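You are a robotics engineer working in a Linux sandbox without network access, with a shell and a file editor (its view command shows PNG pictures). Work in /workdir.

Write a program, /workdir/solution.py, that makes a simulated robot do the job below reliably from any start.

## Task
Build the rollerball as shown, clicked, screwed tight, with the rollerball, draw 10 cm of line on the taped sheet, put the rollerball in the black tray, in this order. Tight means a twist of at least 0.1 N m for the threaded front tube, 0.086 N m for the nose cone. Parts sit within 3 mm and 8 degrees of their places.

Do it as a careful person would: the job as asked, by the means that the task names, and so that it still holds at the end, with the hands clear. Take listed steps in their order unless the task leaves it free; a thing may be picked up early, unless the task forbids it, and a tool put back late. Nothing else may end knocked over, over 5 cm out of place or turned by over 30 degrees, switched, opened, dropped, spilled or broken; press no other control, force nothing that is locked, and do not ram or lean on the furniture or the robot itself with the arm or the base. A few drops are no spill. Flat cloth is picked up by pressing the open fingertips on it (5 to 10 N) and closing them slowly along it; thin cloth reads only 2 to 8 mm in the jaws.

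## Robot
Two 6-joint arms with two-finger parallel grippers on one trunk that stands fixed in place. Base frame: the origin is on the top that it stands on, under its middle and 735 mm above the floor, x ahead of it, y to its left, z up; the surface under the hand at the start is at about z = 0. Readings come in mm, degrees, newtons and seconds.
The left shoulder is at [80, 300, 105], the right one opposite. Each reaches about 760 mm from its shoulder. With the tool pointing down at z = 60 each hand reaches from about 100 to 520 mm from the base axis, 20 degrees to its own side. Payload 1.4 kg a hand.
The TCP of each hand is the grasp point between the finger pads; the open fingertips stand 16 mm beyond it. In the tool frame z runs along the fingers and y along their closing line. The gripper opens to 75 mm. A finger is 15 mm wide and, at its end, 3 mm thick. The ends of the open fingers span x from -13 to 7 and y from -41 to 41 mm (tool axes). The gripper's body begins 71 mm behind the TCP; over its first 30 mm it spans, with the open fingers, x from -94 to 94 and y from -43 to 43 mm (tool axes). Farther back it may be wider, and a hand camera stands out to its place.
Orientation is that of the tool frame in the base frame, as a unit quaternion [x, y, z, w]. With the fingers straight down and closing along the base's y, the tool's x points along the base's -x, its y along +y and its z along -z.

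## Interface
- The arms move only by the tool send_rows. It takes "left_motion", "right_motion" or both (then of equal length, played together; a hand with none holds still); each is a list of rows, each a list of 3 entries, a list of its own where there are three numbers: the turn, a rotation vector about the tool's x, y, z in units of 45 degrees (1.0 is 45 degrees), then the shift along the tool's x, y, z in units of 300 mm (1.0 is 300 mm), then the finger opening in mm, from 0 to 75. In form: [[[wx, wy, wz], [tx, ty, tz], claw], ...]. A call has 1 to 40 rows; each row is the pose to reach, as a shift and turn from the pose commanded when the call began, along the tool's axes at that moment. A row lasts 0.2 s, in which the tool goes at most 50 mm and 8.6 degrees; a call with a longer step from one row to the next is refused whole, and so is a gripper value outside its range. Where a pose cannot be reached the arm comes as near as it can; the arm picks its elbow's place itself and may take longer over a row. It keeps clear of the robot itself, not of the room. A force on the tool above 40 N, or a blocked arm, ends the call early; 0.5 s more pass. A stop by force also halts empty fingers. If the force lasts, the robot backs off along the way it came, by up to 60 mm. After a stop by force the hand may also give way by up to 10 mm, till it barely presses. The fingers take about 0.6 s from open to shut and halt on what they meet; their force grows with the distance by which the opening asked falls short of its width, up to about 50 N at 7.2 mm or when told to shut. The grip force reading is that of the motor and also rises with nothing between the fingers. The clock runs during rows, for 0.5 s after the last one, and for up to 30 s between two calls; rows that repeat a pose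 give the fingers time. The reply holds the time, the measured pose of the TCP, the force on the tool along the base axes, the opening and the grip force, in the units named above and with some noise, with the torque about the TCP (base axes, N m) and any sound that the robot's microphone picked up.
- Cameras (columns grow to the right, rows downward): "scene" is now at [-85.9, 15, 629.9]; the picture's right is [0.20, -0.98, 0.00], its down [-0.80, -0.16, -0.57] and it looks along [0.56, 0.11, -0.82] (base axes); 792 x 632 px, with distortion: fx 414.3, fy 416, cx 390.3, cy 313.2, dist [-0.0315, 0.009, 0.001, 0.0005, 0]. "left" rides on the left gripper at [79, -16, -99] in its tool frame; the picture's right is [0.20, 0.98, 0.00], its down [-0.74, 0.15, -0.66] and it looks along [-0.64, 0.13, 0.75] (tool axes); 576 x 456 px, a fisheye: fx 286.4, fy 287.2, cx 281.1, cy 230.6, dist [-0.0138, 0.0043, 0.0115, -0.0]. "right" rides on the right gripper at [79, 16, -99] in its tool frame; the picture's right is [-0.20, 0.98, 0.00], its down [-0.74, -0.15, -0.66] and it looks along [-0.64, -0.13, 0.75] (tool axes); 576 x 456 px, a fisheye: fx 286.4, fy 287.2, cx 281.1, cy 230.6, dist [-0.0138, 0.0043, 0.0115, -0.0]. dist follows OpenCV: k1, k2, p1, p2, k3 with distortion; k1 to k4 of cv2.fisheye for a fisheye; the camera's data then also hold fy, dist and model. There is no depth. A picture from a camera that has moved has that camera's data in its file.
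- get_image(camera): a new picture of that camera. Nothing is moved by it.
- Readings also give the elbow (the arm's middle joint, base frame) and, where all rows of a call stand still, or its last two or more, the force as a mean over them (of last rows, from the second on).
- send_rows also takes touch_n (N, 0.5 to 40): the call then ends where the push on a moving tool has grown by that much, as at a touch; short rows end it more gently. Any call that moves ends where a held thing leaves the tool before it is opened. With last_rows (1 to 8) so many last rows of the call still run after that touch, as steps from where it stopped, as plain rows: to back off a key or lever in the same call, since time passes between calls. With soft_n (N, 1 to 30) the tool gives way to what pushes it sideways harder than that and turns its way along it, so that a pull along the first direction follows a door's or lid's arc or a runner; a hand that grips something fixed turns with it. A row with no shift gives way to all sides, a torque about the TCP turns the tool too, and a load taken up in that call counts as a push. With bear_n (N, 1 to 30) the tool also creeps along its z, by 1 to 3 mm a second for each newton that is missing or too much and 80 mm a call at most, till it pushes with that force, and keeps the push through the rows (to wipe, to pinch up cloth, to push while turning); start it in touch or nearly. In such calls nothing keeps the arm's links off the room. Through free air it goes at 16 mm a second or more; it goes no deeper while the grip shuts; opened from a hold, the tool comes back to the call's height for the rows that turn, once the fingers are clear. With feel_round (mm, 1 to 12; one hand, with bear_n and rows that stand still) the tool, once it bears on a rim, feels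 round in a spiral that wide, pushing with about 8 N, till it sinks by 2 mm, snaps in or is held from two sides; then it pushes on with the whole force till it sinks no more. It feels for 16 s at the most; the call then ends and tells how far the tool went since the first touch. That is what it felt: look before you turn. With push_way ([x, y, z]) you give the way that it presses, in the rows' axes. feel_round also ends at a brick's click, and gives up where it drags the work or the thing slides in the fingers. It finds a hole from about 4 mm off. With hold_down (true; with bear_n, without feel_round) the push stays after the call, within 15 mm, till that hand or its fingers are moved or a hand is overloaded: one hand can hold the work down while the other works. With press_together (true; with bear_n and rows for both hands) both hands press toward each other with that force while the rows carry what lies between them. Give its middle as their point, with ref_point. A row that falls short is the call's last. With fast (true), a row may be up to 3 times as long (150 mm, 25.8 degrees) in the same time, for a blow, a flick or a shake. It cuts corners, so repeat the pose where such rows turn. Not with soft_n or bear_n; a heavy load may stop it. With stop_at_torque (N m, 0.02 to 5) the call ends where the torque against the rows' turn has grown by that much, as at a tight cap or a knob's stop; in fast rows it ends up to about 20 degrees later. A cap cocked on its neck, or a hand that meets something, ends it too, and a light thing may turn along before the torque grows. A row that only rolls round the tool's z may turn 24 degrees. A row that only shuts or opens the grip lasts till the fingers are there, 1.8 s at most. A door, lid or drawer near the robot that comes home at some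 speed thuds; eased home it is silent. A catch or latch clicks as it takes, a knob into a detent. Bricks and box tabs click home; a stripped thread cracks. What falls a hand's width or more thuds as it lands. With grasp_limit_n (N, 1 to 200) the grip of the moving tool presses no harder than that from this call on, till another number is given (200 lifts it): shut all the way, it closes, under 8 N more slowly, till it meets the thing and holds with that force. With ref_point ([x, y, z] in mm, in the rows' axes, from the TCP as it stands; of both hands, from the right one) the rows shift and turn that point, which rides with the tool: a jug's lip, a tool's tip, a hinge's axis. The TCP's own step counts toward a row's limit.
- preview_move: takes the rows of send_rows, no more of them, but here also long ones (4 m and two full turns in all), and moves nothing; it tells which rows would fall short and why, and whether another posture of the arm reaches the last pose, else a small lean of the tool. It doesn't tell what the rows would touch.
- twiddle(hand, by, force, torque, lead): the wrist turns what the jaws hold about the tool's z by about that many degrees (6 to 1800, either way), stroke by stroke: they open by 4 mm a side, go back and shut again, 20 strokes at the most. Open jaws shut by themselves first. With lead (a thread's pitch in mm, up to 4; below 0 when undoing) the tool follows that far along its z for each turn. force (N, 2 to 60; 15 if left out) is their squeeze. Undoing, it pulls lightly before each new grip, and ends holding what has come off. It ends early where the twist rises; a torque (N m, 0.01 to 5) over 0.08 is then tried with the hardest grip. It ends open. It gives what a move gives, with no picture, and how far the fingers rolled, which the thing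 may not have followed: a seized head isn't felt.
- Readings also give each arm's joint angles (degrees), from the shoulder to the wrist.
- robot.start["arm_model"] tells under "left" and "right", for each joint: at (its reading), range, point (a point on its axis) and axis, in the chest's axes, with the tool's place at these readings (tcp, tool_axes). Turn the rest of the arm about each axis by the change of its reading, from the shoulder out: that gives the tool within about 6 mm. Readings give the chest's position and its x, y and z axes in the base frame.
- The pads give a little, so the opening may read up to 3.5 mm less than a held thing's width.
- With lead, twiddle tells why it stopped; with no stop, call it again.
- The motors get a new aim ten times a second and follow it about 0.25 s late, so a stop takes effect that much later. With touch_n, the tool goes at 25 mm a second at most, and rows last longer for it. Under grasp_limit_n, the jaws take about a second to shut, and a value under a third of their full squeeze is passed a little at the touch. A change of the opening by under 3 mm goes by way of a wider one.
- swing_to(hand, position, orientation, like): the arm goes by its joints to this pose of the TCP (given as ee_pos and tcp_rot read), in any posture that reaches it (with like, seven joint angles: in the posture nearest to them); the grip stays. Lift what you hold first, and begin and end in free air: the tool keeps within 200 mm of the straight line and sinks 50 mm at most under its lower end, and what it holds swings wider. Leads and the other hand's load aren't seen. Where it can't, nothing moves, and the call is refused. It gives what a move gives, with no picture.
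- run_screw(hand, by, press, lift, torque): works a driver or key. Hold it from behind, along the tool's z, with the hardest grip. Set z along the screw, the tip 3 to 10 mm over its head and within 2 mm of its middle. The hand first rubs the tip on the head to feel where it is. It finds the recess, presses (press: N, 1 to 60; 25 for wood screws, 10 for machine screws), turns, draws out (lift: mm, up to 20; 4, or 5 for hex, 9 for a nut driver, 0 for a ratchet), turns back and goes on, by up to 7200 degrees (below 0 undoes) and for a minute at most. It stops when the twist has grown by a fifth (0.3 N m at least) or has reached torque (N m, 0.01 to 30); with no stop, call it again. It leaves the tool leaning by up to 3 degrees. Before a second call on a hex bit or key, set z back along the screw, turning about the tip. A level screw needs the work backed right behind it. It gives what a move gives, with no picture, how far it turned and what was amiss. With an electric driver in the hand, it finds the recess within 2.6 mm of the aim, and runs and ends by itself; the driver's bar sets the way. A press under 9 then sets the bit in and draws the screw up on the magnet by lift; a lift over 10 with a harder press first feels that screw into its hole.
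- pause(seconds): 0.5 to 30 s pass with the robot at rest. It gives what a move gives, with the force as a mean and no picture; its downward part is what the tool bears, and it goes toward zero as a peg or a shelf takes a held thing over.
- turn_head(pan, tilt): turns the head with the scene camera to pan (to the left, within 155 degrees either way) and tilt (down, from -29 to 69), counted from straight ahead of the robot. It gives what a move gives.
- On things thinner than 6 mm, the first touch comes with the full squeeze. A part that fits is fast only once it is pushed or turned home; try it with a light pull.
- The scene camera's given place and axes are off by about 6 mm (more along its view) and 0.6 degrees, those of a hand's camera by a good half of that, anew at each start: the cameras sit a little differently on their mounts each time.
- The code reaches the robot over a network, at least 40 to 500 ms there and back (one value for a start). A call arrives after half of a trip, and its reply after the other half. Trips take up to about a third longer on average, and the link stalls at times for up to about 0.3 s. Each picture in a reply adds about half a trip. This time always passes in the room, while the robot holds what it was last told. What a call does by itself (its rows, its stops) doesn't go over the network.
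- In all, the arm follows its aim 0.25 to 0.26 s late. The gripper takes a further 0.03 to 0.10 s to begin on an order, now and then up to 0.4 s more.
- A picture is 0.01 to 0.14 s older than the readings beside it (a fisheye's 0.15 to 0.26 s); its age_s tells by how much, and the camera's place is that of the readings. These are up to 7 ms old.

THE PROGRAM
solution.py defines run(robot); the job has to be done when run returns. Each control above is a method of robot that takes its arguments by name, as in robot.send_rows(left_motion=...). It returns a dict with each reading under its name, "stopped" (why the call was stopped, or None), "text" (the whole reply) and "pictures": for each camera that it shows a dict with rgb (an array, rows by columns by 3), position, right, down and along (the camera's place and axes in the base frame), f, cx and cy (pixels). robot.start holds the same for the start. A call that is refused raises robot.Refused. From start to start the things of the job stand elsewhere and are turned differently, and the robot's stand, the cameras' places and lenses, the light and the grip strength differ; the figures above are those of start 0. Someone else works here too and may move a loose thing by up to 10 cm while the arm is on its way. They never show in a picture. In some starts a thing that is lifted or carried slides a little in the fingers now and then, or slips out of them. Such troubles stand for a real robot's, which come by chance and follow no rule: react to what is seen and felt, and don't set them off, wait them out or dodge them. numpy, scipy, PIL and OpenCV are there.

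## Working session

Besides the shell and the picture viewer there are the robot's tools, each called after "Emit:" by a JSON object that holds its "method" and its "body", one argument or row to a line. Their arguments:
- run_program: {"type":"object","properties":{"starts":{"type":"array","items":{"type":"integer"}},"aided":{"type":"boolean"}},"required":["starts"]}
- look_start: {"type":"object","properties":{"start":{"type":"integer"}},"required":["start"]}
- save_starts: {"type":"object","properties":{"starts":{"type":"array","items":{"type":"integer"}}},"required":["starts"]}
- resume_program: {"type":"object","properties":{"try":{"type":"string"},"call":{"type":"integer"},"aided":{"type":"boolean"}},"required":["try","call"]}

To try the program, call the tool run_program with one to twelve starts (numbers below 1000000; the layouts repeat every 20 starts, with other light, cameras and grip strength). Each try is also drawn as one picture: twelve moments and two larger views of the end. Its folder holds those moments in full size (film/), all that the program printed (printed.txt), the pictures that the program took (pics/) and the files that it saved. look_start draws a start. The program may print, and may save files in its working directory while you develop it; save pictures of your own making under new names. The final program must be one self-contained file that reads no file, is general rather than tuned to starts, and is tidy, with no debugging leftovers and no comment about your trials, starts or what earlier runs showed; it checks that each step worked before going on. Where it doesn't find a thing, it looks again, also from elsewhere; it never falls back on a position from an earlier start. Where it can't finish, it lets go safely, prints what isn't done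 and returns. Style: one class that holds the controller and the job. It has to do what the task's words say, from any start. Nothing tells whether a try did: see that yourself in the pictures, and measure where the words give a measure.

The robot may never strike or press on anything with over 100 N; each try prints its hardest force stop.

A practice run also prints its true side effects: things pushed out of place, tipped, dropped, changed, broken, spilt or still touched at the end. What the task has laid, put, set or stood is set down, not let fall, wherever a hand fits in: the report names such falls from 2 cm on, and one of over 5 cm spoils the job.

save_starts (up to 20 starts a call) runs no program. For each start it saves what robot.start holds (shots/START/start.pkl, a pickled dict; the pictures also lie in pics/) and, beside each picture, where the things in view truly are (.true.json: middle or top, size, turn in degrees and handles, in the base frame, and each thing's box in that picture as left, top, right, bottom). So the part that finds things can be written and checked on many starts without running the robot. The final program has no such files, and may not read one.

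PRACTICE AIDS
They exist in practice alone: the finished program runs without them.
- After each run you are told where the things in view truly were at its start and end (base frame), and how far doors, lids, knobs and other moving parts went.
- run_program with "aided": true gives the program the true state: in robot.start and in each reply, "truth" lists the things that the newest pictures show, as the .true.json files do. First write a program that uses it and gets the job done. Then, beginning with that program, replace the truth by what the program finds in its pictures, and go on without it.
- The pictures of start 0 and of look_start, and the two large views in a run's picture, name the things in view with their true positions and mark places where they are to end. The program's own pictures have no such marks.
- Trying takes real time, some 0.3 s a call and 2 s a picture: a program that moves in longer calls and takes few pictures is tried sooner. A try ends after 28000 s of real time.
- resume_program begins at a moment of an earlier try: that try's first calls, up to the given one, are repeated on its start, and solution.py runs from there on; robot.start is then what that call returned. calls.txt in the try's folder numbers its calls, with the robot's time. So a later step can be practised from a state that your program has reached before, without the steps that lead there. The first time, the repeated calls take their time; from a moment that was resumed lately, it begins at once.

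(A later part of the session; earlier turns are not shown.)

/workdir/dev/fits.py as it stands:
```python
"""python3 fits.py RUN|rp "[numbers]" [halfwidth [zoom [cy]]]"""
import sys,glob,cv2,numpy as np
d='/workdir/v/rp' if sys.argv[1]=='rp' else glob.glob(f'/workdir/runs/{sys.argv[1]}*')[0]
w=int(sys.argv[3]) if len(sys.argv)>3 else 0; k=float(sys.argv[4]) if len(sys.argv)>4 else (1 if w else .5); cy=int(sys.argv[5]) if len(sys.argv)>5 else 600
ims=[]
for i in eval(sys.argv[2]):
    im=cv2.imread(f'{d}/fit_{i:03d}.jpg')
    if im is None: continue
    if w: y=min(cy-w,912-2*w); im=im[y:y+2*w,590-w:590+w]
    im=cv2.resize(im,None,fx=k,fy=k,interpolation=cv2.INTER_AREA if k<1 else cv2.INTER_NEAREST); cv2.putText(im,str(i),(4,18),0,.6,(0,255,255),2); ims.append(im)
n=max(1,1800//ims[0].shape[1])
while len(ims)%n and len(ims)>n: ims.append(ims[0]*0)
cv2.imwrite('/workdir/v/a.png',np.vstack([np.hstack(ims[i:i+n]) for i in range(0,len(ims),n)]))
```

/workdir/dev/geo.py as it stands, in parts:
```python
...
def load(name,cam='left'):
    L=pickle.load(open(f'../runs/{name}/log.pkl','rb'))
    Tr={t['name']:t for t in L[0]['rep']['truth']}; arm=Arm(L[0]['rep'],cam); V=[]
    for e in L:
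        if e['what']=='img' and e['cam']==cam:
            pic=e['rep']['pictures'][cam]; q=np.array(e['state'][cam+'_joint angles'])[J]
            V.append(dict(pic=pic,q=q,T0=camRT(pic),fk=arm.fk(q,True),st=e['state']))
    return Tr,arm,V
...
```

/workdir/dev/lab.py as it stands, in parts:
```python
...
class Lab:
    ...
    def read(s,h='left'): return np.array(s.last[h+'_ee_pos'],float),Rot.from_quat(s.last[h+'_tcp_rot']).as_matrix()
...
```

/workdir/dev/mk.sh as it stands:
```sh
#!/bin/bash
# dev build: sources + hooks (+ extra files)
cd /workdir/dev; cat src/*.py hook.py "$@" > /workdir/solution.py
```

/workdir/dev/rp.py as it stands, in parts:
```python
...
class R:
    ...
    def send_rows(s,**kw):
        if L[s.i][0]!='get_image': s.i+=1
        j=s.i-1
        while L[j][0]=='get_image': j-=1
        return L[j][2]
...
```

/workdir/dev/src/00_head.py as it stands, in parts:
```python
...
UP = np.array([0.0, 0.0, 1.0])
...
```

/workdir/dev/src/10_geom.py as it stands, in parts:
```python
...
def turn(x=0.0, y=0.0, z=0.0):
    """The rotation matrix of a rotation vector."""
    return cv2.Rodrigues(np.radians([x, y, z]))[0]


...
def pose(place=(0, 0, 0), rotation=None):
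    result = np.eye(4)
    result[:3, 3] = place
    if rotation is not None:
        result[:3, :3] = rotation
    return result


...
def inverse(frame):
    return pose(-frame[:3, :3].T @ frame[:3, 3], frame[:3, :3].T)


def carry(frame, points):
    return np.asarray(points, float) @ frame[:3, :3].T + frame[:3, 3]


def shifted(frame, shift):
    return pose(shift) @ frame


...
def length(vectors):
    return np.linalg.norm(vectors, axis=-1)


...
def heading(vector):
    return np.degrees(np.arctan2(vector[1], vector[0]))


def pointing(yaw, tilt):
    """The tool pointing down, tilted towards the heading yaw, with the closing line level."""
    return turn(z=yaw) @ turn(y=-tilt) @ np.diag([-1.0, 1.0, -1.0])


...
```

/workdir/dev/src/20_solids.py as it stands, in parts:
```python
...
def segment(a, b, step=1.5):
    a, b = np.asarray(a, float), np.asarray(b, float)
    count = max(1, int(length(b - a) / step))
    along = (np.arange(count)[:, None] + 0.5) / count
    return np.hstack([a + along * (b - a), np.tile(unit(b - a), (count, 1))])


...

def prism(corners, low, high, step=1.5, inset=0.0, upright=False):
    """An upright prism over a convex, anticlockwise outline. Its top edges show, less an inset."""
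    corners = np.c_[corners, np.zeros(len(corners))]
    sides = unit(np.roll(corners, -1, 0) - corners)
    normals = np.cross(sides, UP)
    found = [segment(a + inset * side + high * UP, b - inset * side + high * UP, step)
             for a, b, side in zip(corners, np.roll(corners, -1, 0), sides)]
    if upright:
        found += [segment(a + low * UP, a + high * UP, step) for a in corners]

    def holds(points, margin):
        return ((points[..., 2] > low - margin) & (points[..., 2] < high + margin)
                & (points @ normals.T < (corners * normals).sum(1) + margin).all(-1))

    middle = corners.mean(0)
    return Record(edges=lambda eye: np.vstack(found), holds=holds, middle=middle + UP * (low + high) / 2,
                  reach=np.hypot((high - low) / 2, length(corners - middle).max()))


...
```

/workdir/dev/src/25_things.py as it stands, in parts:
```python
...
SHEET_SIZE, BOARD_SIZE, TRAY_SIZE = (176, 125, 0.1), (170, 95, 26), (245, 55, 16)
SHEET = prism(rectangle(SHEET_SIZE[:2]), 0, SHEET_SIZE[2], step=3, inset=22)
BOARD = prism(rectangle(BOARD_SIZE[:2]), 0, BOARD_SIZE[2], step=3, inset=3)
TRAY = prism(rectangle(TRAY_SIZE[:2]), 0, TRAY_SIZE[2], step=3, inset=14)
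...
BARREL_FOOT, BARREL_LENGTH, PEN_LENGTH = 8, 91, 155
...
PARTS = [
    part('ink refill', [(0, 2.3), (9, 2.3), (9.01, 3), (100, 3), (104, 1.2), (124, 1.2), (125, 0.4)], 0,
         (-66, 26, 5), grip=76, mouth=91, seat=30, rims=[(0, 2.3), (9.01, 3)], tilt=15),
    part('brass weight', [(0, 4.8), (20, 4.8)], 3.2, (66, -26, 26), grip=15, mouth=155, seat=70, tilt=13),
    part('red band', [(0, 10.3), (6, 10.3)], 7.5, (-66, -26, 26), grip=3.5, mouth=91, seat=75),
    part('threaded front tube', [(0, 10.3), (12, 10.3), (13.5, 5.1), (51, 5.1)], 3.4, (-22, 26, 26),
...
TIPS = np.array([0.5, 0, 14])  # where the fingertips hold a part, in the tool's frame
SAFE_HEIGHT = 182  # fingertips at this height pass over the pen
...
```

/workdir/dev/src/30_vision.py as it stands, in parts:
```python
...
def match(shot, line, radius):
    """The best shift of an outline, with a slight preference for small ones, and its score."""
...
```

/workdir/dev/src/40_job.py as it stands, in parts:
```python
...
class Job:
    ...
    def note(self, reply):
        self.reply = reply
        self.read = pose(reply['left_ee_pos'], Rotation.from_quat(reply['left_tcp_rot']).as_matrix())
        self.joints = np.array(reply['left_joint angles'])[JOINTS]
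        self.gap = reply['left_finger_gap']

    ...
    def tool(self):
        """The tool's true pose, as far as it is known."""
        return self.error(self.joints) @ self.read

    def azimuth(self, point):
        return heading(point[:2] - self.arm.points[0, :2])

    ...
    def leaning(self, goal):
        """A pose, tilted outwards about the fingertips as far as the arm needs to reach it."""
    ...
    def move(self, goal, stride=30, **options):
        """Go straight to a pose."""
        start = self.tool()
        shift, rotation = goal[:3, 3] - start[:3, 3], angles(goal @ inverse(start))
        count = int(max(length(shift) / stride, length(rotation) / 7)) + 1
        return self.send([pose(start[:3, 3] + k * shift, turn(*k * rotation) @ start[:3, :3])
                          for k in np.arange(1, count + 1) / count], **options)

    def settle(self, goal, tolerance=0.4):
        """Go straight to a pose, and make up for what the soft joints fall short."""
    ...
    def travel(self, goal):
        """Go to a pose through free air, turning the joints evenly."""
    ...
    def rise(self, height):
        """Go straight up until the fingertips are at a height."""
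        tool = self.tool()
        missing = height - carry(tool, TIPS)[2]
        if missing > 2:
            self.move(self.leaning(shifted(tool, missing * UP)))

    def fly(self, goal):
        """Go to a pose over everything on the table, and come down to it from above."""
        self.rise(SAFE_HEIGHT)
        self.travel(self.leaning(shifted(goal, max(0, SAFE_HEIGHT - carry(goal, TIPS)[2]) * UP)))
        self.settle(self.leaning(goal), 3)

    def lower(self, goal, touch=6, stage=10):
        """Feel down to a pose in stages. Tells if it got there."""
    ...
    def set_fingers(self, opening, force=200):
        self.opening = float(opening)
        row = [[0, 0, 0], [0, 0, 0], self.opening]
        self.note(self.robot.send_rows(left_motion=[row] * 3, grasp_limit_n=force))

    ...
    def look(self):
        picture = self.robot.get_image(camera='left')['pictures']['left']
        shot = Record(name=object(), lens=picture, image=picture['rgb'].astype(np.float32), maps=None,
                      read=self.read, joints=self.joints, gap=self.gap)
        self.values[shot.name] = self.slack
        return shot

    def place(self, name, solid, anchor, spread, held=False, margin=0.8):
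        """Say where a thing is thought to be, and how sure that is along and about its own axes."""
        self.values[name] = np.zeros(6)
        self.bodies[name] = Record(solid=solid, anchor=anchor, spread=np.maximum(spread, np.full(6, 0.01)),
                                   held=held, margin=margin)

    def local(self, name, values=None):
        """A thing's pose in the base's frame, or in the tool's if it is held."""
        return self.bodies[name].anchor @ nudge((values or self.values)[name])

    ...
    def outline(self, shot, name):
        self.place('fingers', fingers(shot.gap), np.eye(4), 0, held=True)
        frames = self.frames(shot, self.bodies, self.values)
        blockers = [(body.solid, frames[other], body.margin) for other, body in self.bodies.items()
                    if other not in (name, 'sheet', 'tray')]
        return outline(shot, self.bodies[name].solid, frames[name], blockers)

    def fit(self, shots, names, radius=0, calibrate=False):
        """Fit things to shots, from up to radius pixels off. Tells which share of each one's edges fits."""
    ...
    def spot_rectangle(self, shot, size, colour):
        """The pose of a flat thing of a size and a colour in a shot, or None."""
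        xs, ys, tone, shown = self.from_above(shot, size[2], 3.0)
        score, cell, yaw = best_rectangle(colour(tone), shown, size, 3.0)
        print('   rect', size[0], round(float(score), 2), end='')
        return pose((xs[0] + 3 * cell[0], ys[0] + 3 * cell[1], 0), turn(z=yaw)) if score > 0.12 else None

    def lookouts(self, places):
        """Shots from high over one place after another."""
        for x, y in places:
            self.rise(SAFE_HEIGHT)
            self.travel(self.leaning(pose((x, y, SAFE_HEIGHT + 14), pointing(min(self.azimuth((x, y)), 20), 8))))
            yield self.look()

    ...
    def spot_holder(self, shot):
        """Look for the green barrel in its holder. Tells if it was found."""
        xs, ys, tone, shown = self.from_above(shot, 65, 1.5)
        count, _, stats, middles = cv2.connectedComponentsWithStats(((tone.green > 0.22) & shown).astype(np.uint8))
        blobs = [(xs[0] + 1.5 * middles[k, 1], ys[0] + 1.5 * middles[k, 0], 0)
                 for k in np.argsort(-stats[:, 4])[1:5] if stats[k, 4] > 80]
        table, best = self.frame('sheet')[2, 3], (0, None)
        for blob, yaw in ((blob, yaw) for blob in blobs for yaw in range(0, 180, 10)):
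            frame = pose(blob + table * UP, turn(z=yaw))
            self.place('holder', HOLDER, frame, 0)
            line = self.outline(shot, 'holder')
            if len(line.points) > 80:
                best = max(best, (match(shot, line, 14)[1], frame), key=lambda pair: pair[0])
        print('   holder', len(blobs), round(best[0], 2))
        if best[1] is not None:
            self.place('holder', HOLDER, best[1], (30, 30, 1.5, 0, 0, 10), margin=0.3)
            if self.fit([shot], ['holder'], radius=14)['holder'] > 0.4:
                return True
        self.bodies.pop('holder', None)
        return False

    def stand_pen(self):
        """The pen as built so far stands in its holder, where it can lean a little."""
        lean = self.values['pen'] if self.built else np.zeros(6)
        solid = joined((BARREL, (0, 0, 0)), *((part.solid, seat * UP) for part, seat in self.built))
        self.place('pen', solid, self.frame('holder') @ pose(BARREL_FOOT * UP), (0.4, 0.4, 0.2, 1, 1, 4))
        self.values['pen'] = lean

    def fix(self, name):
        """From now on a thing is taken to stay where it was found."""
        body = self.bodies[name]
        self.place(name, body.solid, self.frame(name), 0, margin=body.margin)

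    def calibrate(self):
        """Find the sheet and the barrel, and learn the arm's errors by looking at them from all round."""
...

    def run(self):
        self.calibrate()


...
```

```bash
cd /workdir/dev; for i in 3 4 5 6 7 8; do echo "#### x$i"; cat x$i.py; done; cut -c1-210 ../runs/007_start17/printed.txt | head -40; grep -h -i "snap\|click" ../runs/0*/printed.txt | cut -c1-260 | head
```

```text
#### x3
def run(robot):
    b=Lab(robot,17)
    b.rel([0,0,0],gap=25,hold=2); b.show('open'); b.img(names=['brass']); b.rel([0,0,75]); b.img(names=['brass']); b.img('right',names=['brass'])
    pick(b,'red',43.5,gap=40)
    b.rel([0,0,0],hold=1)
    over(b,195,nm='red')
    b.rel([0,0,-70],touch_n=6); b.show('in');b.img(names=['red']); b.img('right')
    b.rel([0,0,-35],touch_n=6); b.show('in2');b.img(names=['red']); b.img('right')
    b.save()
#### x4
def run(robot):
    b=Lab(robot,17)
    b.rel([0,0,0],gap=35,hold=2); b.show('open'); b.rel([0,0,90]); b.img(names=['red b'])
    pick(b,'tube',45,gap=40)
    over(b,190,nm='tube')
    b.rel([0,0,-60],touch_n=6); b.show('in');b.img(names=['tube']); b.img('right')
    b.rel([0,0,-35],touch_n=6); b.show('in2');b.img(names=['tube']); b.img('right')
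    b.rel([0,0,0],gap=35,hold=2); b.show('open'); b.img(names=['tube'])
    b.go(B+Z*113,Rt(B,0),n=4); b.show('vert'); b.img(names=['tube'])
    b.call('twiddle',hand='left',by=360,lead=2.0,torque=0.12); b.show('tw'); b.img(names=['tube']); b.img('right')
    b.save()
#### x5
def run(robot):
    b=Lab(robot,17)
    for k in range(5):
        b.go(B+Z*(111-k),Rt(B,0),n=3)
        r=b.call('twiddle',hand='left',by=400,lead=1.0,torque=0.13); b.show('tw'); b.img(names=['tube','roller'])
        if len(b.extra())>2: break
    b.rel([0,0,0],gap=40,hold=1); b.go(B+Z*130,Rt(B,5)); b.go(B+Z*190,Rt(B,10))
    pick(b,'sleeve',55,gap=40)
    over(b,200,nm='sleeve')
    b.rel([0,0,-45],touch_n=6); b.show('in');b.img(names=['sleeve']); b.img('right')
    b.rel([0,0,-35],touch_n=6); b.show('in2');b.img(names=['sleeve']); b.img('right')
    b.save()
#### x6
def run(robot):
    b=Lab(robot,17)
    b.rel([0,0,0],bear_n=10,hold=5); b.show('bear'); b.img(names=['sleeve'])
    b.rel([0,0,0],gap=35,hold=2); b.show('open'); b.rel([0,0,65]); b.img(names=['sleeve'])
    pick(b,'white',43.3,gap=40)
    over(b,186,nm='white')
    b.rel([0,0,-25],touch_n=6); b.show('in');b.img(names=['white']); b.img('right')
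    b.rel([0,0,-25],touch_n=6); b.show('in2');b.img(names=['white']); b.img('right')
    b.rel([0,0,0],gap=35,hold=2); b.show('open'); b.rel([0,0,50]); b.img(names=['white'])
    pick(b,'cone',44,gap=40)
    over(b,186,nm='cone')
    b.rel([0,0,-15],touch_n=6); b.show('in');b.img(names=['cone']); b.img('right')
    b.rel([0,0,-25],touch_n=6); b.show('in2');b.img(names=['cone']); b.img('right')
    b.save()
#### x7
def run(robot):
    b=Lab(robot,17); b.gap['left']=0
    p,R=b.true()
    b.rel([0,0,0],hold=1,bear_n=6,feel_round=4,push_way=(R.T@-Z).tolist()); b.show('feel'); b.img(names=['white'])
    b.rel([0,0,-20],touch_n=6); b.show('in2');b.img(names=['white']); b.img('right')
    b.save()
#### x8
def run(robot):
    b=Lab(robot,17); b.gap['left']=0
    b.rel([-1,2,0],hold=1,grasp_limit_n=200); b.show('a'); b.img(names=['white'])
    b.rel([0,0,-25],touch_n=5); b.show('in2');b.img(names=['white'])
    b.rel([0,0,0],gap=35,hold=2); b.show('open'); b.rel([0,0,50]); b.img(names=['white'])
    pick(b,'cone',44,gap=40,force=200)
    over(b,186,nm='cone',d=(-1.5,0.5))
    b.rel([0,0,-15],touch_n=6); b.show('in');b.img(names=['cone']); b.img('right')
    b.rel([0,0,-25],touch_n=6); b.show('in2');b.img(names=['cone']); b.img('right')
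    b.rel([0,0,0],gap=35,hold=2); b.show('open'); b.img(names=['cone'])
    b.go(B+Z*153,Rt(B,0),n=4); b.show('vert'); b.img(names=['cone'])
    for k in range(5):
        b.go(B+Z*(153-k),Rt(B,0),n=3)
        r=b.call('twiddle',hand='left',by=400,lead=1.0,torque=0.12); b.show('tw'); b.img(names=['cone'])
        if len(b.extra())>2: break
    b.img('right')
    b.save()
at t 14.2 [344.1 396.8  95.2] [  2.5 -14.9  18.7] F [1.6, 0.4, 1.0] M [0.01, 0.0, 0.0] gap 30.0 0.1 
grip t 18.0 [343.5 396.6  95.1] [  2.2 -14.6  18.4] F [-0.2, -1.6, -0.2] M [-0.02, -0.05, -0.02] gap 5.1 19.1 
   T ink refill [344.0, 398.0, 68.0] tilt 1 yaw -88.0 [5.0, 130.0]
up t 19.8 [343.9 396.8 123.7] [  2.4 -14.7  18.8] F [-3.1, -1.5, -2.1] M [-0.03, -0.05, 0.03] gap 5.1 19.2 
   T ink refill [344.0, 399.0, 96.0] tilt 1 yaw -88.0 [34.0, 159.0]
over t 27.0 [269.9 160.4 195.4] [ -4.4 -14.6 -33.6] F [3.5, -0.9, 2.3] M [0.02, 0.05, -0.03] gap 5.1 19.6 
   T ink refill [272.0, 159.0, 167.0] tilt 0 yaw -140.0 [104.0, 229.0]
   T ink refill [272.0, 159.0, 167.0] tilt 0 yaw -140.0 [104.0, 229.0]
in t 29.6 [269.6 160.7 165.5] [ -4.4 -14.3 -33.6] F [1.9, 0.2, 1.3] M [0.03, 0.03, 0.01] gap 5.1 19.2 
   T ink refill [271.0, 160.0, 137.0] tilt 0 yaw -140.0 [75.0, 200.0]
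   T ink refill [271.0, 160.0, 137.0] tilt 0 yaw -140.0 [75.0, 200.0]
in2 t 33.0 [268.1 160.7 128.9] [ -4.5 -14.4 -33.6] F [-1.1, 0.3, 0.4] M [0.03, 0.02, -0.01] gap 5.1 19.4 ['heard: snap', "stopped in row 2 (left hand): the force on the tool changed by as much as was asked; the
   T ink refill [270.0, 160.0, 101.0] tilt 0 yaw -140.0 [38.0, 163.0]
   T ink refill [270.0, 160.0, 101.0] tilt 0 yaw -140.0 [38.0, 163.0]
in2 t 33.0 [268.1 160.7 128.9] [ -4.5 -14.4 -33.6] F [-1.1, 0.3, 0.4] M [0.03, 0.02, -0.01] gap 5.1 19.4 ['heard: snap', "stopped in row 2 (left hand): the force on the tool changed by as much as was asked; the commanded pose now lies on the row's line, as far
```

```bash
cd /workdir/dev; python3 - <<'E'
s=open('src/40_job.py').read()
i=s.index("    def run(self):")
open('src/40_job.py','w').write(s[:i].replace("        print('   rect', size[0], round(float(score), 2), end='')\n","").replace("        print('   holder', len(blobs), round(best[0], 2))\n",""))
s=open('src/20_solids.py').read()
s=s.replace('''def prism(corners, low, high, step=1.5, inset=0.0, upright=False):
    """An upright prism over a convex, anticlockwise outline. Its top edges show, less an inset."""''','''def prism(corners, low, high, step=1.5, inset=0.0, upright=False, foot=False):
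    """An upright prism over a convex, anticlockwise outline.

    Its top edges show, less an inset at the corners; if asked, its upright and foot edges too.
    """''')
s=s.replace('''    found = [segment(a + inset * side + high * UP, b - inset * side + high * UP, step)
             for a, b, side in zip(corners, np.roll(corners, -1, 0), sides)]''','''    found = [segment(a + inset * side + z * UP, b - inset * side + z * UP, step)
             for a, b, side in zip(corners, np.roll(corners, -1, 0), sides) for z in (high, low)[:1 + foot]]''')
open('src/20_solids.py','w').write(s)
s=open('src/25_things.py').read()
s=s.replace("BOARD_SIZE[2], step=3, inset=3)","BOARD_SIZE[2], step=3, inset=3, upright=True, foot=True)")
open('src/25_things.py','w').write(s)
E
cat > src/49_run.py <<'E'
    def run(self):
        self.calibrate()
        self.find_board()
        for part in PARTS:
            self.mount_part(part)


def run(robot):
    Job(robot).run()
E
cat > src/42_parts.py <<'E'
    # ------------------------------------------------------------ the parts

    def set_out(self, board, parts):
        """Take parts to stand at their places on the board."""
        for part in parts:
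            self.place(part.name, part.solid, board @ pose(part.place), (1.5, 1.5, 0.2, 0.5, 0.5, 0))

    def find_board(self):
        """Find the board, and by the parts on it which way round it lies."""
        around = np.array([(30, 170), (100, 170), (-40, 170), (60, 60), (-60, 60)])
        for shot in self.lookouts(self.frame('holder')[:2, 3] + around):
            frame = self.spot_rectangle(shot, BOARD_SIZE, lambda tone: np.clip(tone.warm, 0, 0.5))
            if frame is None:
                continue
            self.place('board', BOARD, shifted(frame, self.table * UP), (20, 20, 2, 0.4, 0.4, 6))
            if self.fit([shot], ['board'], radius=14)['board'] < 0.4:
                continue
            ways = [self.frame('board') @ pose(rotation=turn(z=yaw)) for yaw in (0, 180)]
            scores = []
            for way in ways:
                self.set_out(way, PARTS)
                scores.append(sum(match(shot, self.outline(shot, part.name), 3)[1] for part in PARTS))
            print('board ways', np.round(scores, 2))
            self.place('board', BOARD, ways[np.argmax(scores)], 0)
            self.set_out(self.frame('board'), PARTS)
            return
        raise RuntimeError('the board with the parts was not found')

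    def sight(self, part):
        """Measure where a part stands from close by. Tells if it is there."""
        shot = self.look()
        self.place('board', BOARD, self.frame('board'), (4, 4, 2, 0.4, 0.4, 1.5))
        self.fit([shot], ['board'], radius=14)
        self.fix('board')
        self.set_out(self.frame('board'), [part])
        return self.fit([shot], ['board', part.name], radius=5)[part.name] > 0.3

    def grasp_pose(self, part, yaw):
        frame = self.frame(part.name)
        return pose(carry(frame, part.grip * UP), pointing(yaw, part.tilt)) @ pose(-TIPS)

    def pick(self, part):
        yaw = min(self.azimuth(self.frame(part.name)[:3, 3]), 0)
        self.opening = 2 * part.radius + 16
        self.fly(shifted(self.grasp_pose(part, yaw), (part.height - part.grip + 15) * UP))
        self.sight(part)
        self.move(shifted(self.grasp_pose(part, yaw), 8 * UP))
        self.settle(shifted(self.grasp_pose(part, yaw), 8 * UP), 1)
        self.sight(part)
        self.settle(self.grasp_pose(part, yaw))
        self.set_fingers(0)
        self.take(part)
        self.move(shifted(self.tool(), 25 * UP), stride=10)
        self.rise(SAFE_HEIGHT)

    def take(self, part):
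        """The fingers have shut on a part, which centres it between them."""
        held = inverse(self.tool()) @ self.frame(part.name)
        pitch = np.degrees(np.arctan2(-held[0, 2], -held[2, 2]))
        grip = carry(held, part.grip * UP) * [1, 0, 1]
        self.place(part.name, part.solid, pose(grip, turn(y=180 + pitch)) @ pose(-part.grip * UP),
                   (1, 0.3, 0.7, 0.7, 2, 0), held=True)

    def over_pen(self, part, height, yaw):
        """The tool's pose that holds a part upright with its lower end on the pen's axis."""
        top = max([BARREL_LENGTH] + [seat + built.height for built, seat in self.built])
        point = carry(self.frame('pen'), min(height, top) * UP) + max(height - top, 0) * UP
        return pose(point, turn(z=yaw)) @ inverse(self.local(part.name))

    def aim(self, part, height, yaw):
        for _ in range(4):
            self.settle(self.over_pen(part, height, yaw))
            self.fit([self.look()], ['sheet', 'holder', 'pen', part.name], radius=6)
            off = carry(inverse(self.frame('pen')), self.frame(part.name)[:3, 3])
            print('  off', off, 'held', self.values[part.name], 'pen', self.values['pen'])
            if length(off[:2]) < 0.5:
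                return True
        return False

    def put_on(self, part):
        yaw = self.azimuth(self.frame('pen')[:3, 3])
        top = max([BARREL_LENGTH] + [seat + built.height for built, seat in self.built])
        self.travel(self.leaning(self.over_pen(part, top + 12, yaw)))
        self.aim(part, top + 4, yaw)
        if part.mouth < top:
            self.lower(self.over_pen(part, part.mouth + 5, yaw), stage=30)
            self.aim(part, part.mouth + 3, yaw)
        stop = part.seat + part.turns if part.radius > 5.55 or part.height > 100 else BARREL_LENGTH - part.grip + 3.5
        self.lower(self.over_pen(part, stop - 2, yaw))
        print('  down', carry(inverse(self.frame('pen')), self.frame(part.name)[:3, 3]), stop, self.reply['left_contact_force'], self.gap)
        self.fit([self.look()], ['sheet', 'holder', 'pen', part.name], radius=6)
        self.set_fingers(2 * part.radius + 14)
        self.place(part.name, part.solid, self.frame('pen') @ pose((part.seat + part.turns) * UP), 0)

    def roll(self, angle, step, **options):
        """Turn the hand about its own axis. Tells if it was stopped."""
        count = int(abs(angle) / step) + 1
        rows = [[[0, 0, angle * k / count / 45], [0, 0, 0], self.opening] for k in range(1, count + 1)]
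        self.note(self.robot.send_rows(left_motion=rows, **options))
        return bool(self.reply['stopped'])

    def screw(self, part):
        done = 0
        while done < 360 * part.turns + 720:
            height = part.seat + max(part.turns - done / 360, 0) + part.grip
            point = carry(self.frame('holder'), (BARREL_FOOT + height) * UP)
            self.opening = 2 * part.radius + 14
            self.settle(self.leaning(pose(point, pointing(heading(self.tool()[:3, 1]) - 90, 0)) @ pose((0, 0, -TIPS[2]))), 0.7)
            self.roll(-self.joints[5] * -1 - 0 if False else (self.joints[5] - 105), 23)
            self.set_fingers(0, 25)
            before = self.joints[5]
            stopped = self.roll(210, 8, stop_at_torque=0.1)
            done += abs(self.joints[5] - before)
            print('  stroke', before, self.joints[5], round(done), self.gap, self.reply['left_moment'][2], stopped)
            if stopped:
                break
            self.set_fingers(2 * part.radius + 14)
        self.set_fingers(0)
        for _ in range(3):
            stopped = self.roll(20, 2, stop_at_torque=0.2)
            print('  tight', self.joints[5], self.reply['left_moment'][2], stopped, self.reply['text'][-150:] if 'heard' in self.reply['text'] else '')
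            if stopped:
                break
        self.set_fingers(2 * part.radius + 14)

    def mount_part(self, part):
        print(part.name)
        self.pick(part)
        self.put_on(part)
        if part.turns:
            self.screw(part)
        del self.bodies[part.name]
        self.built.append((part, part.seat))
        self.stand_pen()

E
python3 - <<'E'
import pickle
L=pickle.load(open('/workdir/runs/022_start0/log.pkl','rb')); m=L[0][2]['arm_model']['left']; print(m['axis'],m['range'],m['tool_axes'])
E
```

```text
[[0.0, 0.0, -1.0], [0.004, 1.0, 0.0], [0.0, 0.0, 0.0], [0.004, 1.0, 0.0], [0.004, 1.0, 0.0], [1.0, -0.004, 0.0039], [-0.0039, 0.0036, 1.0]] [[-148.0, 173.0], [-88.0, 118.0], [0.0, 0.0], [2.0, 175.0], [-88.0, 88.0], [2.0, 178.0], [-118.0, 118.0]] [[-1.0, -0.0017, -0.0039], [-0.0017, 1.0, -0.0036], [0.0039, -0.0036, -1.0]]
```

```bash
cd /workdir/dev; sed -i 's/self.roll(-self.joints\[5\] \* -1 - 0 if False else (self.joints\[5\] - 105), 23)/self.roll(self.joints[5] - 105, 23)/' src/42_parts.py; ./mk.sh; python3 -c "import ast;ast.parse(open('/workdir/solution.py').read())"
```

```text
(no output)
```

Emit:
{"method": "run_program", "body": {
  "starts": [17],
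  "aided": true
}}

```text
start 17: the program ran to its end; ended at 745 s after 468 calls; force stops 0; side effects: none; picture: runs/025_start17/film.png
truly, at the start (base frame, mm): brass balance weight middle [296.0, 263.0, 36.0], turned -88.0 degrees; red band middle [292.0, 395.0, 29.0], turned -88.0 degrees; black grip sleeve middle [347.0, 309.0, 39.0], turned -88.0 degrees; white ring middle [294.0, 351.0, 29.0], turned -88.0 degrees; ink refill middle [344.0, 397.0, 68.0], turned -88.0 degrees; threaded front tube middle [346.0, 353.0, 52.0], turned -88.0 degrees; nose cone middle [295.0, 307.0, 39.0], turned -88.0 degrees; rollerball middle [270.0, 160.0, 54.0], turned -90.0 degrees; taped sheet middle [290.0, 25.0, 0.0], its own corners [[202.0, 87.0, 0.0], [202.0, -37.0, 0.0], [378.0, -37.0, 0.0], [378.0, 87.0, 0.0]], 100% lying open; tray top [425.0, 72.0, 4.0], turned -83.0 degrees; square water flask middle [420.0, -330.0, 31.0], turned -90.0 degrees; flask cap middle [420.0, -260.0, 8.0], turned -90.0 degrees; pen parts board middle [320.0, 330.0, 18.0], turned -88.0 degrees; mixing dish middle [420.0, -410.0, 9.0], turned -90.0 degrees; paint caddy middle [275.0, -340.0, 14.0], turned -90.0 degrees; medium blue brush middle [323.0, -152.0, 18.0], turned -90.0 degrees
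truly, at the end (base frame, mm): red band middle [270.0, 160.0, 86.0], turned -125.0 degrees; black grip sleeve middle [270.0, 160.0, 115.0], turned -126.0 degrees; white ring middle [270.0, 160.0, 130.0], turned -126.0 degrees; threaded front tube middle [270.0, 160.0, 114.0], turned -147.0 degrees; nose cone middle [270.0, 160.0, 145.0], turned 177.0 degrees; rollerball middle [270.0, 160.0, 54.0], turned -92.0 degrees; taped sheet middle [290.0, 25.0, 0.0], its own corners [[202.0, 87.0, 0.0], [202.0, -37.0, 0.0], [378.0, -37.0, 0.0], [378.0, 87.0, 0.0]], 100% lying open; tray top [425.0, 72.0, 4.0], turned -83.0 degrees; square water flask middle [420.0, -330.0, 31.0], turned -90.0 degrees; flask cap middle [420.0, -260.0, 8.0], turned -90.0 degrees; mixing dish middle [420.0, -410.0, 9.0], turned -90.0 degrees; paint caddy middle [275.0, -340.0, 14.0], turned -90.0 degrees; medium blue brush middle [323.0, -152.0, 18.0], turned -90.0 degrees; pen parts board middle [321.0, 332.0, 18.0], turned -88.0 degrees; thin red brush middle [323.0, -116.0, 17.0], turned -90.0 degrees; black tray middle [425.0, 72.0, 8.0], turned -83.0 degrees
.65 ring 0.71 slack [ 0.03 -0.1  -0.24  0.1   0.13  0.02]
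  off [  0.21   0.79 159.03] held [ 0.31 -0.14  0.04  0.02  0.73 -0.  ] pen [ 0.24 -0.16 -0.14  0.06 -0.33  0.7 ]
  fit66 c363 sheet 1.00 holder 0.86 pen 0.62 ring 0.76 slack [-0.08 -0.15 -0.19  0.05  0.09 -0.08]
  off [  0.69   0.73 134.59] held [ 0.14  0.04  0.17  0.24  0.34 -0.  ] pen [ 0.21 -0.33 -0.08 -0.05 -0.36  0.55]
  fit67 c370 sheet 1.00 holder 0.88 pen 0.69 ring 0.79 slack [ 0.07 -0.04 -0.2   0.01  0.15 -0.04]
  off [ -0.3   -0.42 134.04] held [ 0.2   0.05  0.03  0.37  0.69 -0.  ] pen [ 0.28 -0.32 -0.11 -0.13 -0.39  0.14]
  fit68 c374 sheet 1.00 holder 0.86 pen 0.67 ring 0.83 slack [-0.01 -0.13 -0.16 -0.02  0.11 -0.04]
  off [  0.17  -0.   135.07] held [ 0.25 -0.03 -0.01  0.2   0.81 -0.  ] pen [ 0.24 -0.05 -0.05 -0.   -0.31  1.01]
  down [ -0.11   0.52 119.57] 120 [0.0, -0.1, 1.2] 16.5
  fit69 c379 sheet 1.00 holder 0.86 pen 0.66 ring 0.88 slack [ 0.01 -0.05 -0.14 -0.08  0.11 -0.1 ]
nose cone
  fit70 c384 board 0.75 slack [ 0.   -0.   -0.01 -0.    0.01  0.  ]
  fit71 c384 board 0.75 cone 0.63 slack [-0.01 -0.   -0.01 -0.   -0.   -0.  ]
  fit72 c388 board 0.76 slack [-0.01  0.03  0.02  0.02 -0.01  0.  ]
  fit73 c388 board 0.75 cone 0.55 slack [-0.    0.04  0.01  0.03  0.    0.01]
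  fit74 c403 sheet 1.00 holder 0.85 pen 0.63 cone 0.65 slack [ 0.05 -0.03 -0.15 -0.01  0.11 -0.05]
  off [  1.1   -0.63 159.86] held [ 0.38  0.13  0.38  0.02  0.03 -0.  ] pen [ 0.16 -0.01 -0.04 -0.05 -0.28  0.3 ]
  fit75 c410 sheet 1.00 holder 0.89 pen 0.60 cone 0.63 slack [-0.01 -0.12 -0.18  0.06  0.13  0.08]
  off [  0.5    0.82 160.35] held [ 0.43  0.18  0.39  0.11 -0.12 -0.  ] pen [ 0.29 -0.06 -0.08  0.   -0.32  0.07]
  fit76 c413 sheet 1.00 holder 0.87 pen 0.61 cone 0.63 slack [-0.   -0.11 -0.18  0.01  0.25 -0.02]
  off [  0.05   0.09 158.56] held [ 0.34  0.15  0.3  -0.02  0.11 -0.  ] pen [ 0.25 -0.09 -0.07 -0.13 -0.27  0.19]
  down [  1.35   0.29 127.48] 129.0 [0.5, -1.6, 2.9] 16.5
  fit77 c418 sheet 0.87 holder 0.83 pen 0.72 cone 0.66 slack [ 0.09  0.1  -0.17 -0.08  0.15 -0.1 ]
  stroke 95.0 -94.9 190 16.5 0.06 False
  stroke 84.6 -105.0 380 16.7 0.07 False
  stroke 85.2 -105.0 570 16.7 0.05 False
  stroke 85.4 -104.5 760 16.7 0.02 False
  stroke 85.0 -104.8 949 16.5 0.05 False
  stroke 85.4 -104.6 1139 16.5 0.03 False
  stroke 85.1 -104.4 1329 16.5 0.11 False
  stroke 84.7 76.8 1337 16.5 -0.04 True
  tight 59.3 0.19 False 
  tight 42.0 0.22 False 
  tight 24.7 0.28 False 
calls 469 pics 62 t 744.8 cpu 43
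```

```bash
cd /workdir/dev; grep -v "slack" ../runs/025_start17/printed.txt | cut -c1-150 | head -70; grep "board" ../runs/025_start17/printed.txt | cut -c1-60 | head -40; python3 fits.py 025 "[12,14,16,17,22,24,25,30,32,33,35,39]" 200 0.9 640
```

```text
CAL [ 0.    0.59 -0.37 -0.8   0.45 -1.19] [-0.16  0.2   0.03] [ 2.21  0.73  0.45  0.15 -0.06 -0.16] holder [274.45 161.59  -0.38] 1.0 sheet [297.02  2
board ways [1.82 4.09]
ink refill
  off [-0.26  0.2  95.83] held [-0.56  0.3   0.16  0.4  -0.64  0.  ] pen [-0.07  0.12 -0.03  0.04  0.08 -0.34]
  down [ 0.01 -1.04 28.47] 30 [0.5, -0.9, 1.3] 4.6
brass weight
  off [  2.06   0.65 159.96] held [-0.37  0.04  0.19 -0.62  0.14  0.  ] pen [-0.06 -0.02 -0.03 -0.09 -0.03 -0.39]
  off [  0.38   0.21 158.83] held [-0.38  0.16  0.18 -0.54  0.35  0.  ] pen [ 0.04  0.07 -0.03 -0.02 -0.16 -0.64]
  down [ 1.65 -1.19 80.01] 79.5 [-1.4, 0.7, 0.2] 8.4
red band
  off [  0.94   0.38 160.17] held [-0.98  0.14  0.46  0.07  0.34 -0.  ] pen [ 0.24  0.09 -0.05 -0.13 -0.45  0.42]
  off [  0.12  -0.26 159.1 ] held [-0.8   0.18  0.24  0.13 -0.46 -0.  ] pen [ 0.2  -0.05 -0.05 -0.25 -0.36  0.  ]
  off [ 0.55  0.48 92.86] held [-0.78  0.03 -0.6  -0.02  3.28  0.  ] pen [ 0.03  0.01 -0.08 -0.09 -0.16  0.07]
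  off [-0.62 -0.6  93.46] held [-0.75  0.06 -0.68  0.15  3.04 -0.  ] pen [ 0.02  0.07 -0.08 -0.18 -0.23 -0.05]
  off [-0.75  0.13 94.71] held [-0.74  0.02 -0.67  0.11  2.93 -0.  ] pen [ 0.1  -0.06 -0.11 -0.18 -0.22 -0.2 ]
  off [ 0.29  0.38 94.07] held [-0.82  0.06 -0.52  0.14  3.26 -0.  ] pen [ 0.11 -0.03 -0.14 -0.17 -0.17 -0.46]
  down [-0.29  0.04 73.48] 75 [0.3, -0.8, 11.6] 19.4
threaded front tube
  off [  0.69   0.78 161.25] held [-0.3   0.18  0.79 -0.18  0.62  0.  ] pen [ 0.17 -0.16 -0.04 -0.26 -0.35  0.02]
  off [  0.61   0.55 159.14] held [-0.25  0.19  0.68 -0.17  0.77  0.  ] pen [ 0.19 -0.21 -0.06 -0.13 -0.35  0.18]
  off [ -0.56  -0.43 159.4 ] held [-0.23  0.17  0.77 -0.17  0.56  0.  ] pen [ 0.22 -0.2  -0.08 -0.23 -0.35 -0.11]
  off [ -0.54  -0.1  159.46] held [-0.27  0.21  0.72 -0.13  0.75  0.  ] pen [ 0.17 -0.22 -0.07 -0.25 -0.34 -0.73]
  down [-0.51 -0.11 84.2 ] 85 [-1.8, 1.0, 0.1] 19.7
  stroke 95.3 -94.6 190 20.0 0.03 False
  stroke 84.4 -105.8 380 20.0 0.05 False
  stroke 85.4 -104.1 570 20.0 0.02 False
  stroke 85.1 -104.5 759 20.0 0.04 False
  stroke 85.4 -104.5 949 20.0 0.08 False
  stroke 84.8 -105.2 1139 20.0 0.04 False
  stroke 85.5 -100.3 1325 19.7 -0.03 True
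  tight -116.2 0.24 False 
  tight -116.4 0.22 False 
  tight -116.1 0.22 False 
black grip sleeve
  off [  0.67   1.87 160.19] held [ 0.99  0.3  -0.26  0.13  0.74 -0.  ] pen [-0.06 -0.12 -0.12 -0.07 -0.11  1.75]
  off [ -0.02  -0.97 159.56] held [ 0.9   0.29 -0.14  0.02  0.64  0.  ] pen [-0.11 -0.13 -0.12 -0.04  0.02  1.6 ]
  off [  0.25  -0.49 158.62] held [ 1.02  0.3  -0.23  0.23  0.31 -0.  ] pen [-0.05  0.01 -0.08  0.02 -0.02  1.57]
  off [ -0.38   0.09 158.32] held [ 1.03  0.29 -0.32  0.19  0.39 -0.  ] pen [-0.16 -0.01 -0.11  0.1   0.09  1.89]
  off [  0.12  -0.49 135.53] held [ 1.01  0.24 -0.31  0.08  0.37 -0.  ] pen [-0.3   0.04 -0.09  0.06  0.18  1.68]
  off [ -0.16   0.53 135.05] held [ 0.93  0.25 -0.22  0.25  0.48 -0.  ] pen [-0.3  -0.15 -0.1  -0.    0.04  1.1 ]
  off [  0.06   0.12 134.56] held [ 0.96  0.29 -0.28  0.26  0.37 -0.  ] pen [-0.32  0.06 -0.11  0.07  0.16  1.23]
  down [ 0.18 -0.47 92.33] 94 [2.1, -1.1, 1.2] 18.4
white ring
  off [  1.22  -0.33 160.42] held [ 0.16 -0.11  0.43  0.21 -0.88  0.  ] pen [ 0.23 -0.34 -0.1  -0.14 -0.35  0.85]
  off [  0.09  -0.68 160.  ] held [ 0.19 -0.1   0.25  0.23  0.27 -0.  ] pen [ 0.23 -0.12 -0.08 -0.07 -0.32  1.11]
  off [  0.52  -0.65 158.46] held [ 0.26 -0.14  0.24  0.24 -0.18  0.  ] pen [ 0.19 -0.28 -0.11 -0.11 -0.31  0.87]
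  off [  0.21   0.79 159.03] held [ 0.31 -0.14  0.04  0.02  0.73 -0.  ] pen [ 0.24 -0.16 -0.14  0.06 -0.33  0.7 ]
  off [  0.69   0.73 134.59] held [ 0.14  0.04  0.17  0.24  0.34 -0.  ] pen [ 0.21 -0.33 -0.08 -0.05 -0.36  0.55]
  off [ -0.3   -0.42 134.04] held [ 0.2   0.05  0.03  0.37  0.69 -0.  ] pen [ 0.28 -0.32 -0.11 -0.13 -0.39  0.14]
  off [  0.17  -0.   135.07] held [ 0.25 -0.03 -0.01  0.2   0.81 -0.  ] pen [ 0.24 -0.05 -0.05 -0.   -0.31  1.01]
  down [ -0.11   0.52 119.57] 120 [0.0, -0.1, 1.2] 16.5
nose cone
  off [  1.1   -0.63 159.86] held [ 0.38  0.13  0.38  0.02  0.03 -0.  ] pen [ 0.16 -0.01 -0.04 -0.05 -0.28  0.3 ]
  off [  0.5    0.82 160.35] held [ 0.43  0.18  0.39  0.11 -0.12 -0.  ] pen [ 0.29 -0.06 -0.08  0.   -0.32  0.07]
  off [  0.05   0.09 158.56] held [ 0.34  0.15  0.3  -0.02  0.11 -0.  ] pen [ 0.25 -0.09 -0.07 -0.13 -0.27  0.19]
  down [  1.35   0.29 127.48] 129.0 [0.5, -1.6, 2.9] 16.5
  stroke 95.0 -94.9 190 16.5 0.06 False
  stroke 84.6 -105.0 380 16.7 0.07 False
  stroke 85.2 -105.0 570 16.7 0.05 False
  stroke 85.4 -104.5 760 16.7 0.02 False
  stroke 85.0 -104.8 949 16.5 0.05 False
  stroke 85.4 -104.6 1139 16.5 0.03 False
  stroke 85.1 -104.4 1329 16.5 0.11 False
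  stroke 84.7 76.8 1337 16.5 -0.04 True
  tight 59.3 0.19 False 
  tight 42.0 0.22 False 
  tight 24.7 0.28 False 
calls 469 pics 62 t 744.8 cpu 43
  fit12 c25 board 0.96 slack [-0.   -0.12 -0.12 -0.02 -0.1  
board ways [1.82 4.09]
  fit13 c28 board 0.99 slack [ 0.   -0.05 -0.05 -0.02 -0.02 
  fit14 c28 board 0.99 refill 0.58 slack [ 0.01 -0.06 -0.05 
  fit15 c33 board 0.98 slack [-0.01 -0.05 -0.05 -0.04  0.02 
  fit16 c33 board 0.98 refill 0.64 slack [ 0.01 -0.06 -0.06 
  fit19 c55 board 0.59 slack [ 0.    0.07  0.03  0.1  -0.12 
  fit20 c55 board 0.61 weight 0.81 slack [ 0.03  0.05  0.13 
  fit21 c58 board 0.61 slack [-0.    0.03  0.04 -0.01 -0.05 
  fit22 c58 board 0.62 weight 0.69 slack [ 0.02  0.02  0.09 
  fit26 c90 board 0.73 slack [-0.01 -0.1  -0.07 -0.1   0.09 
  fit27 c90 board 0.73 band 0.83 slack [-0.05 -0.07 -0.06 -0
  fit28 c92 board 0.78 slack [ 0.02 -0.04 -0.05 -0.04  0.01 
  fit29 c92 board 0.79 band 0.80 slack [-0.02 -0.01 -0.05 -0
  fit37 c159 board 1.00 slack [-0.02 -0.05 -0.06 -0.09  0.02
  fit38 c159 board 1.00 tube 0.68 slack [-0.03 -0.03 -0.07 -
  fit39 c162 board 0.99 slack [ 0.01  0.01  0.    0.02 -0.  
  fit40 c162 board 0.98 tube 0.72 slack [0.01 0.01 0.   0.02
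  fit46 c256 board 1.00 slack [-0.   -0.02 -0.02 -0.03 -0.03
  fit47 c256 board 1.00 sleeve 0.81 slack [-0.   -0.01 -0.03
  fit48 c258 board 1.00 slack [-0.01  0.02  0.01  0.01 -0.03
  fit49 c258 board 1.00 sleeve 0.83 slack [-0.01  0.03  0.01
  fit58 c319 board 0.74 slack [ 0.02 -0.02 -0.01  0.01  0.01
  fit59 c319 board 0.75 ring 0.90 slack [ 0.01 -0.01 -0.01  
  fit60 c322 board 0.76 slack [ 0.01 -0.    0.   -0.01 -0.01
  fit61 c322 board 0.76 ring 0.92 slack [-0.01  0.02 -0.   -
  fit70 c384 board 0.75 slack [ 0.   -0.   -0.01 -0.    0.01
  fit71 c384 board 0.75 cone 0.63 slack [-0.01 -0.   -0.01 -
  fit72 c388 board 0.76 slack [-0.01  0.03  0.02  0.02 -0.01
  fit73 c388 board 0.75 cone 0.55 slack [-0.    0.04  0.01  
```

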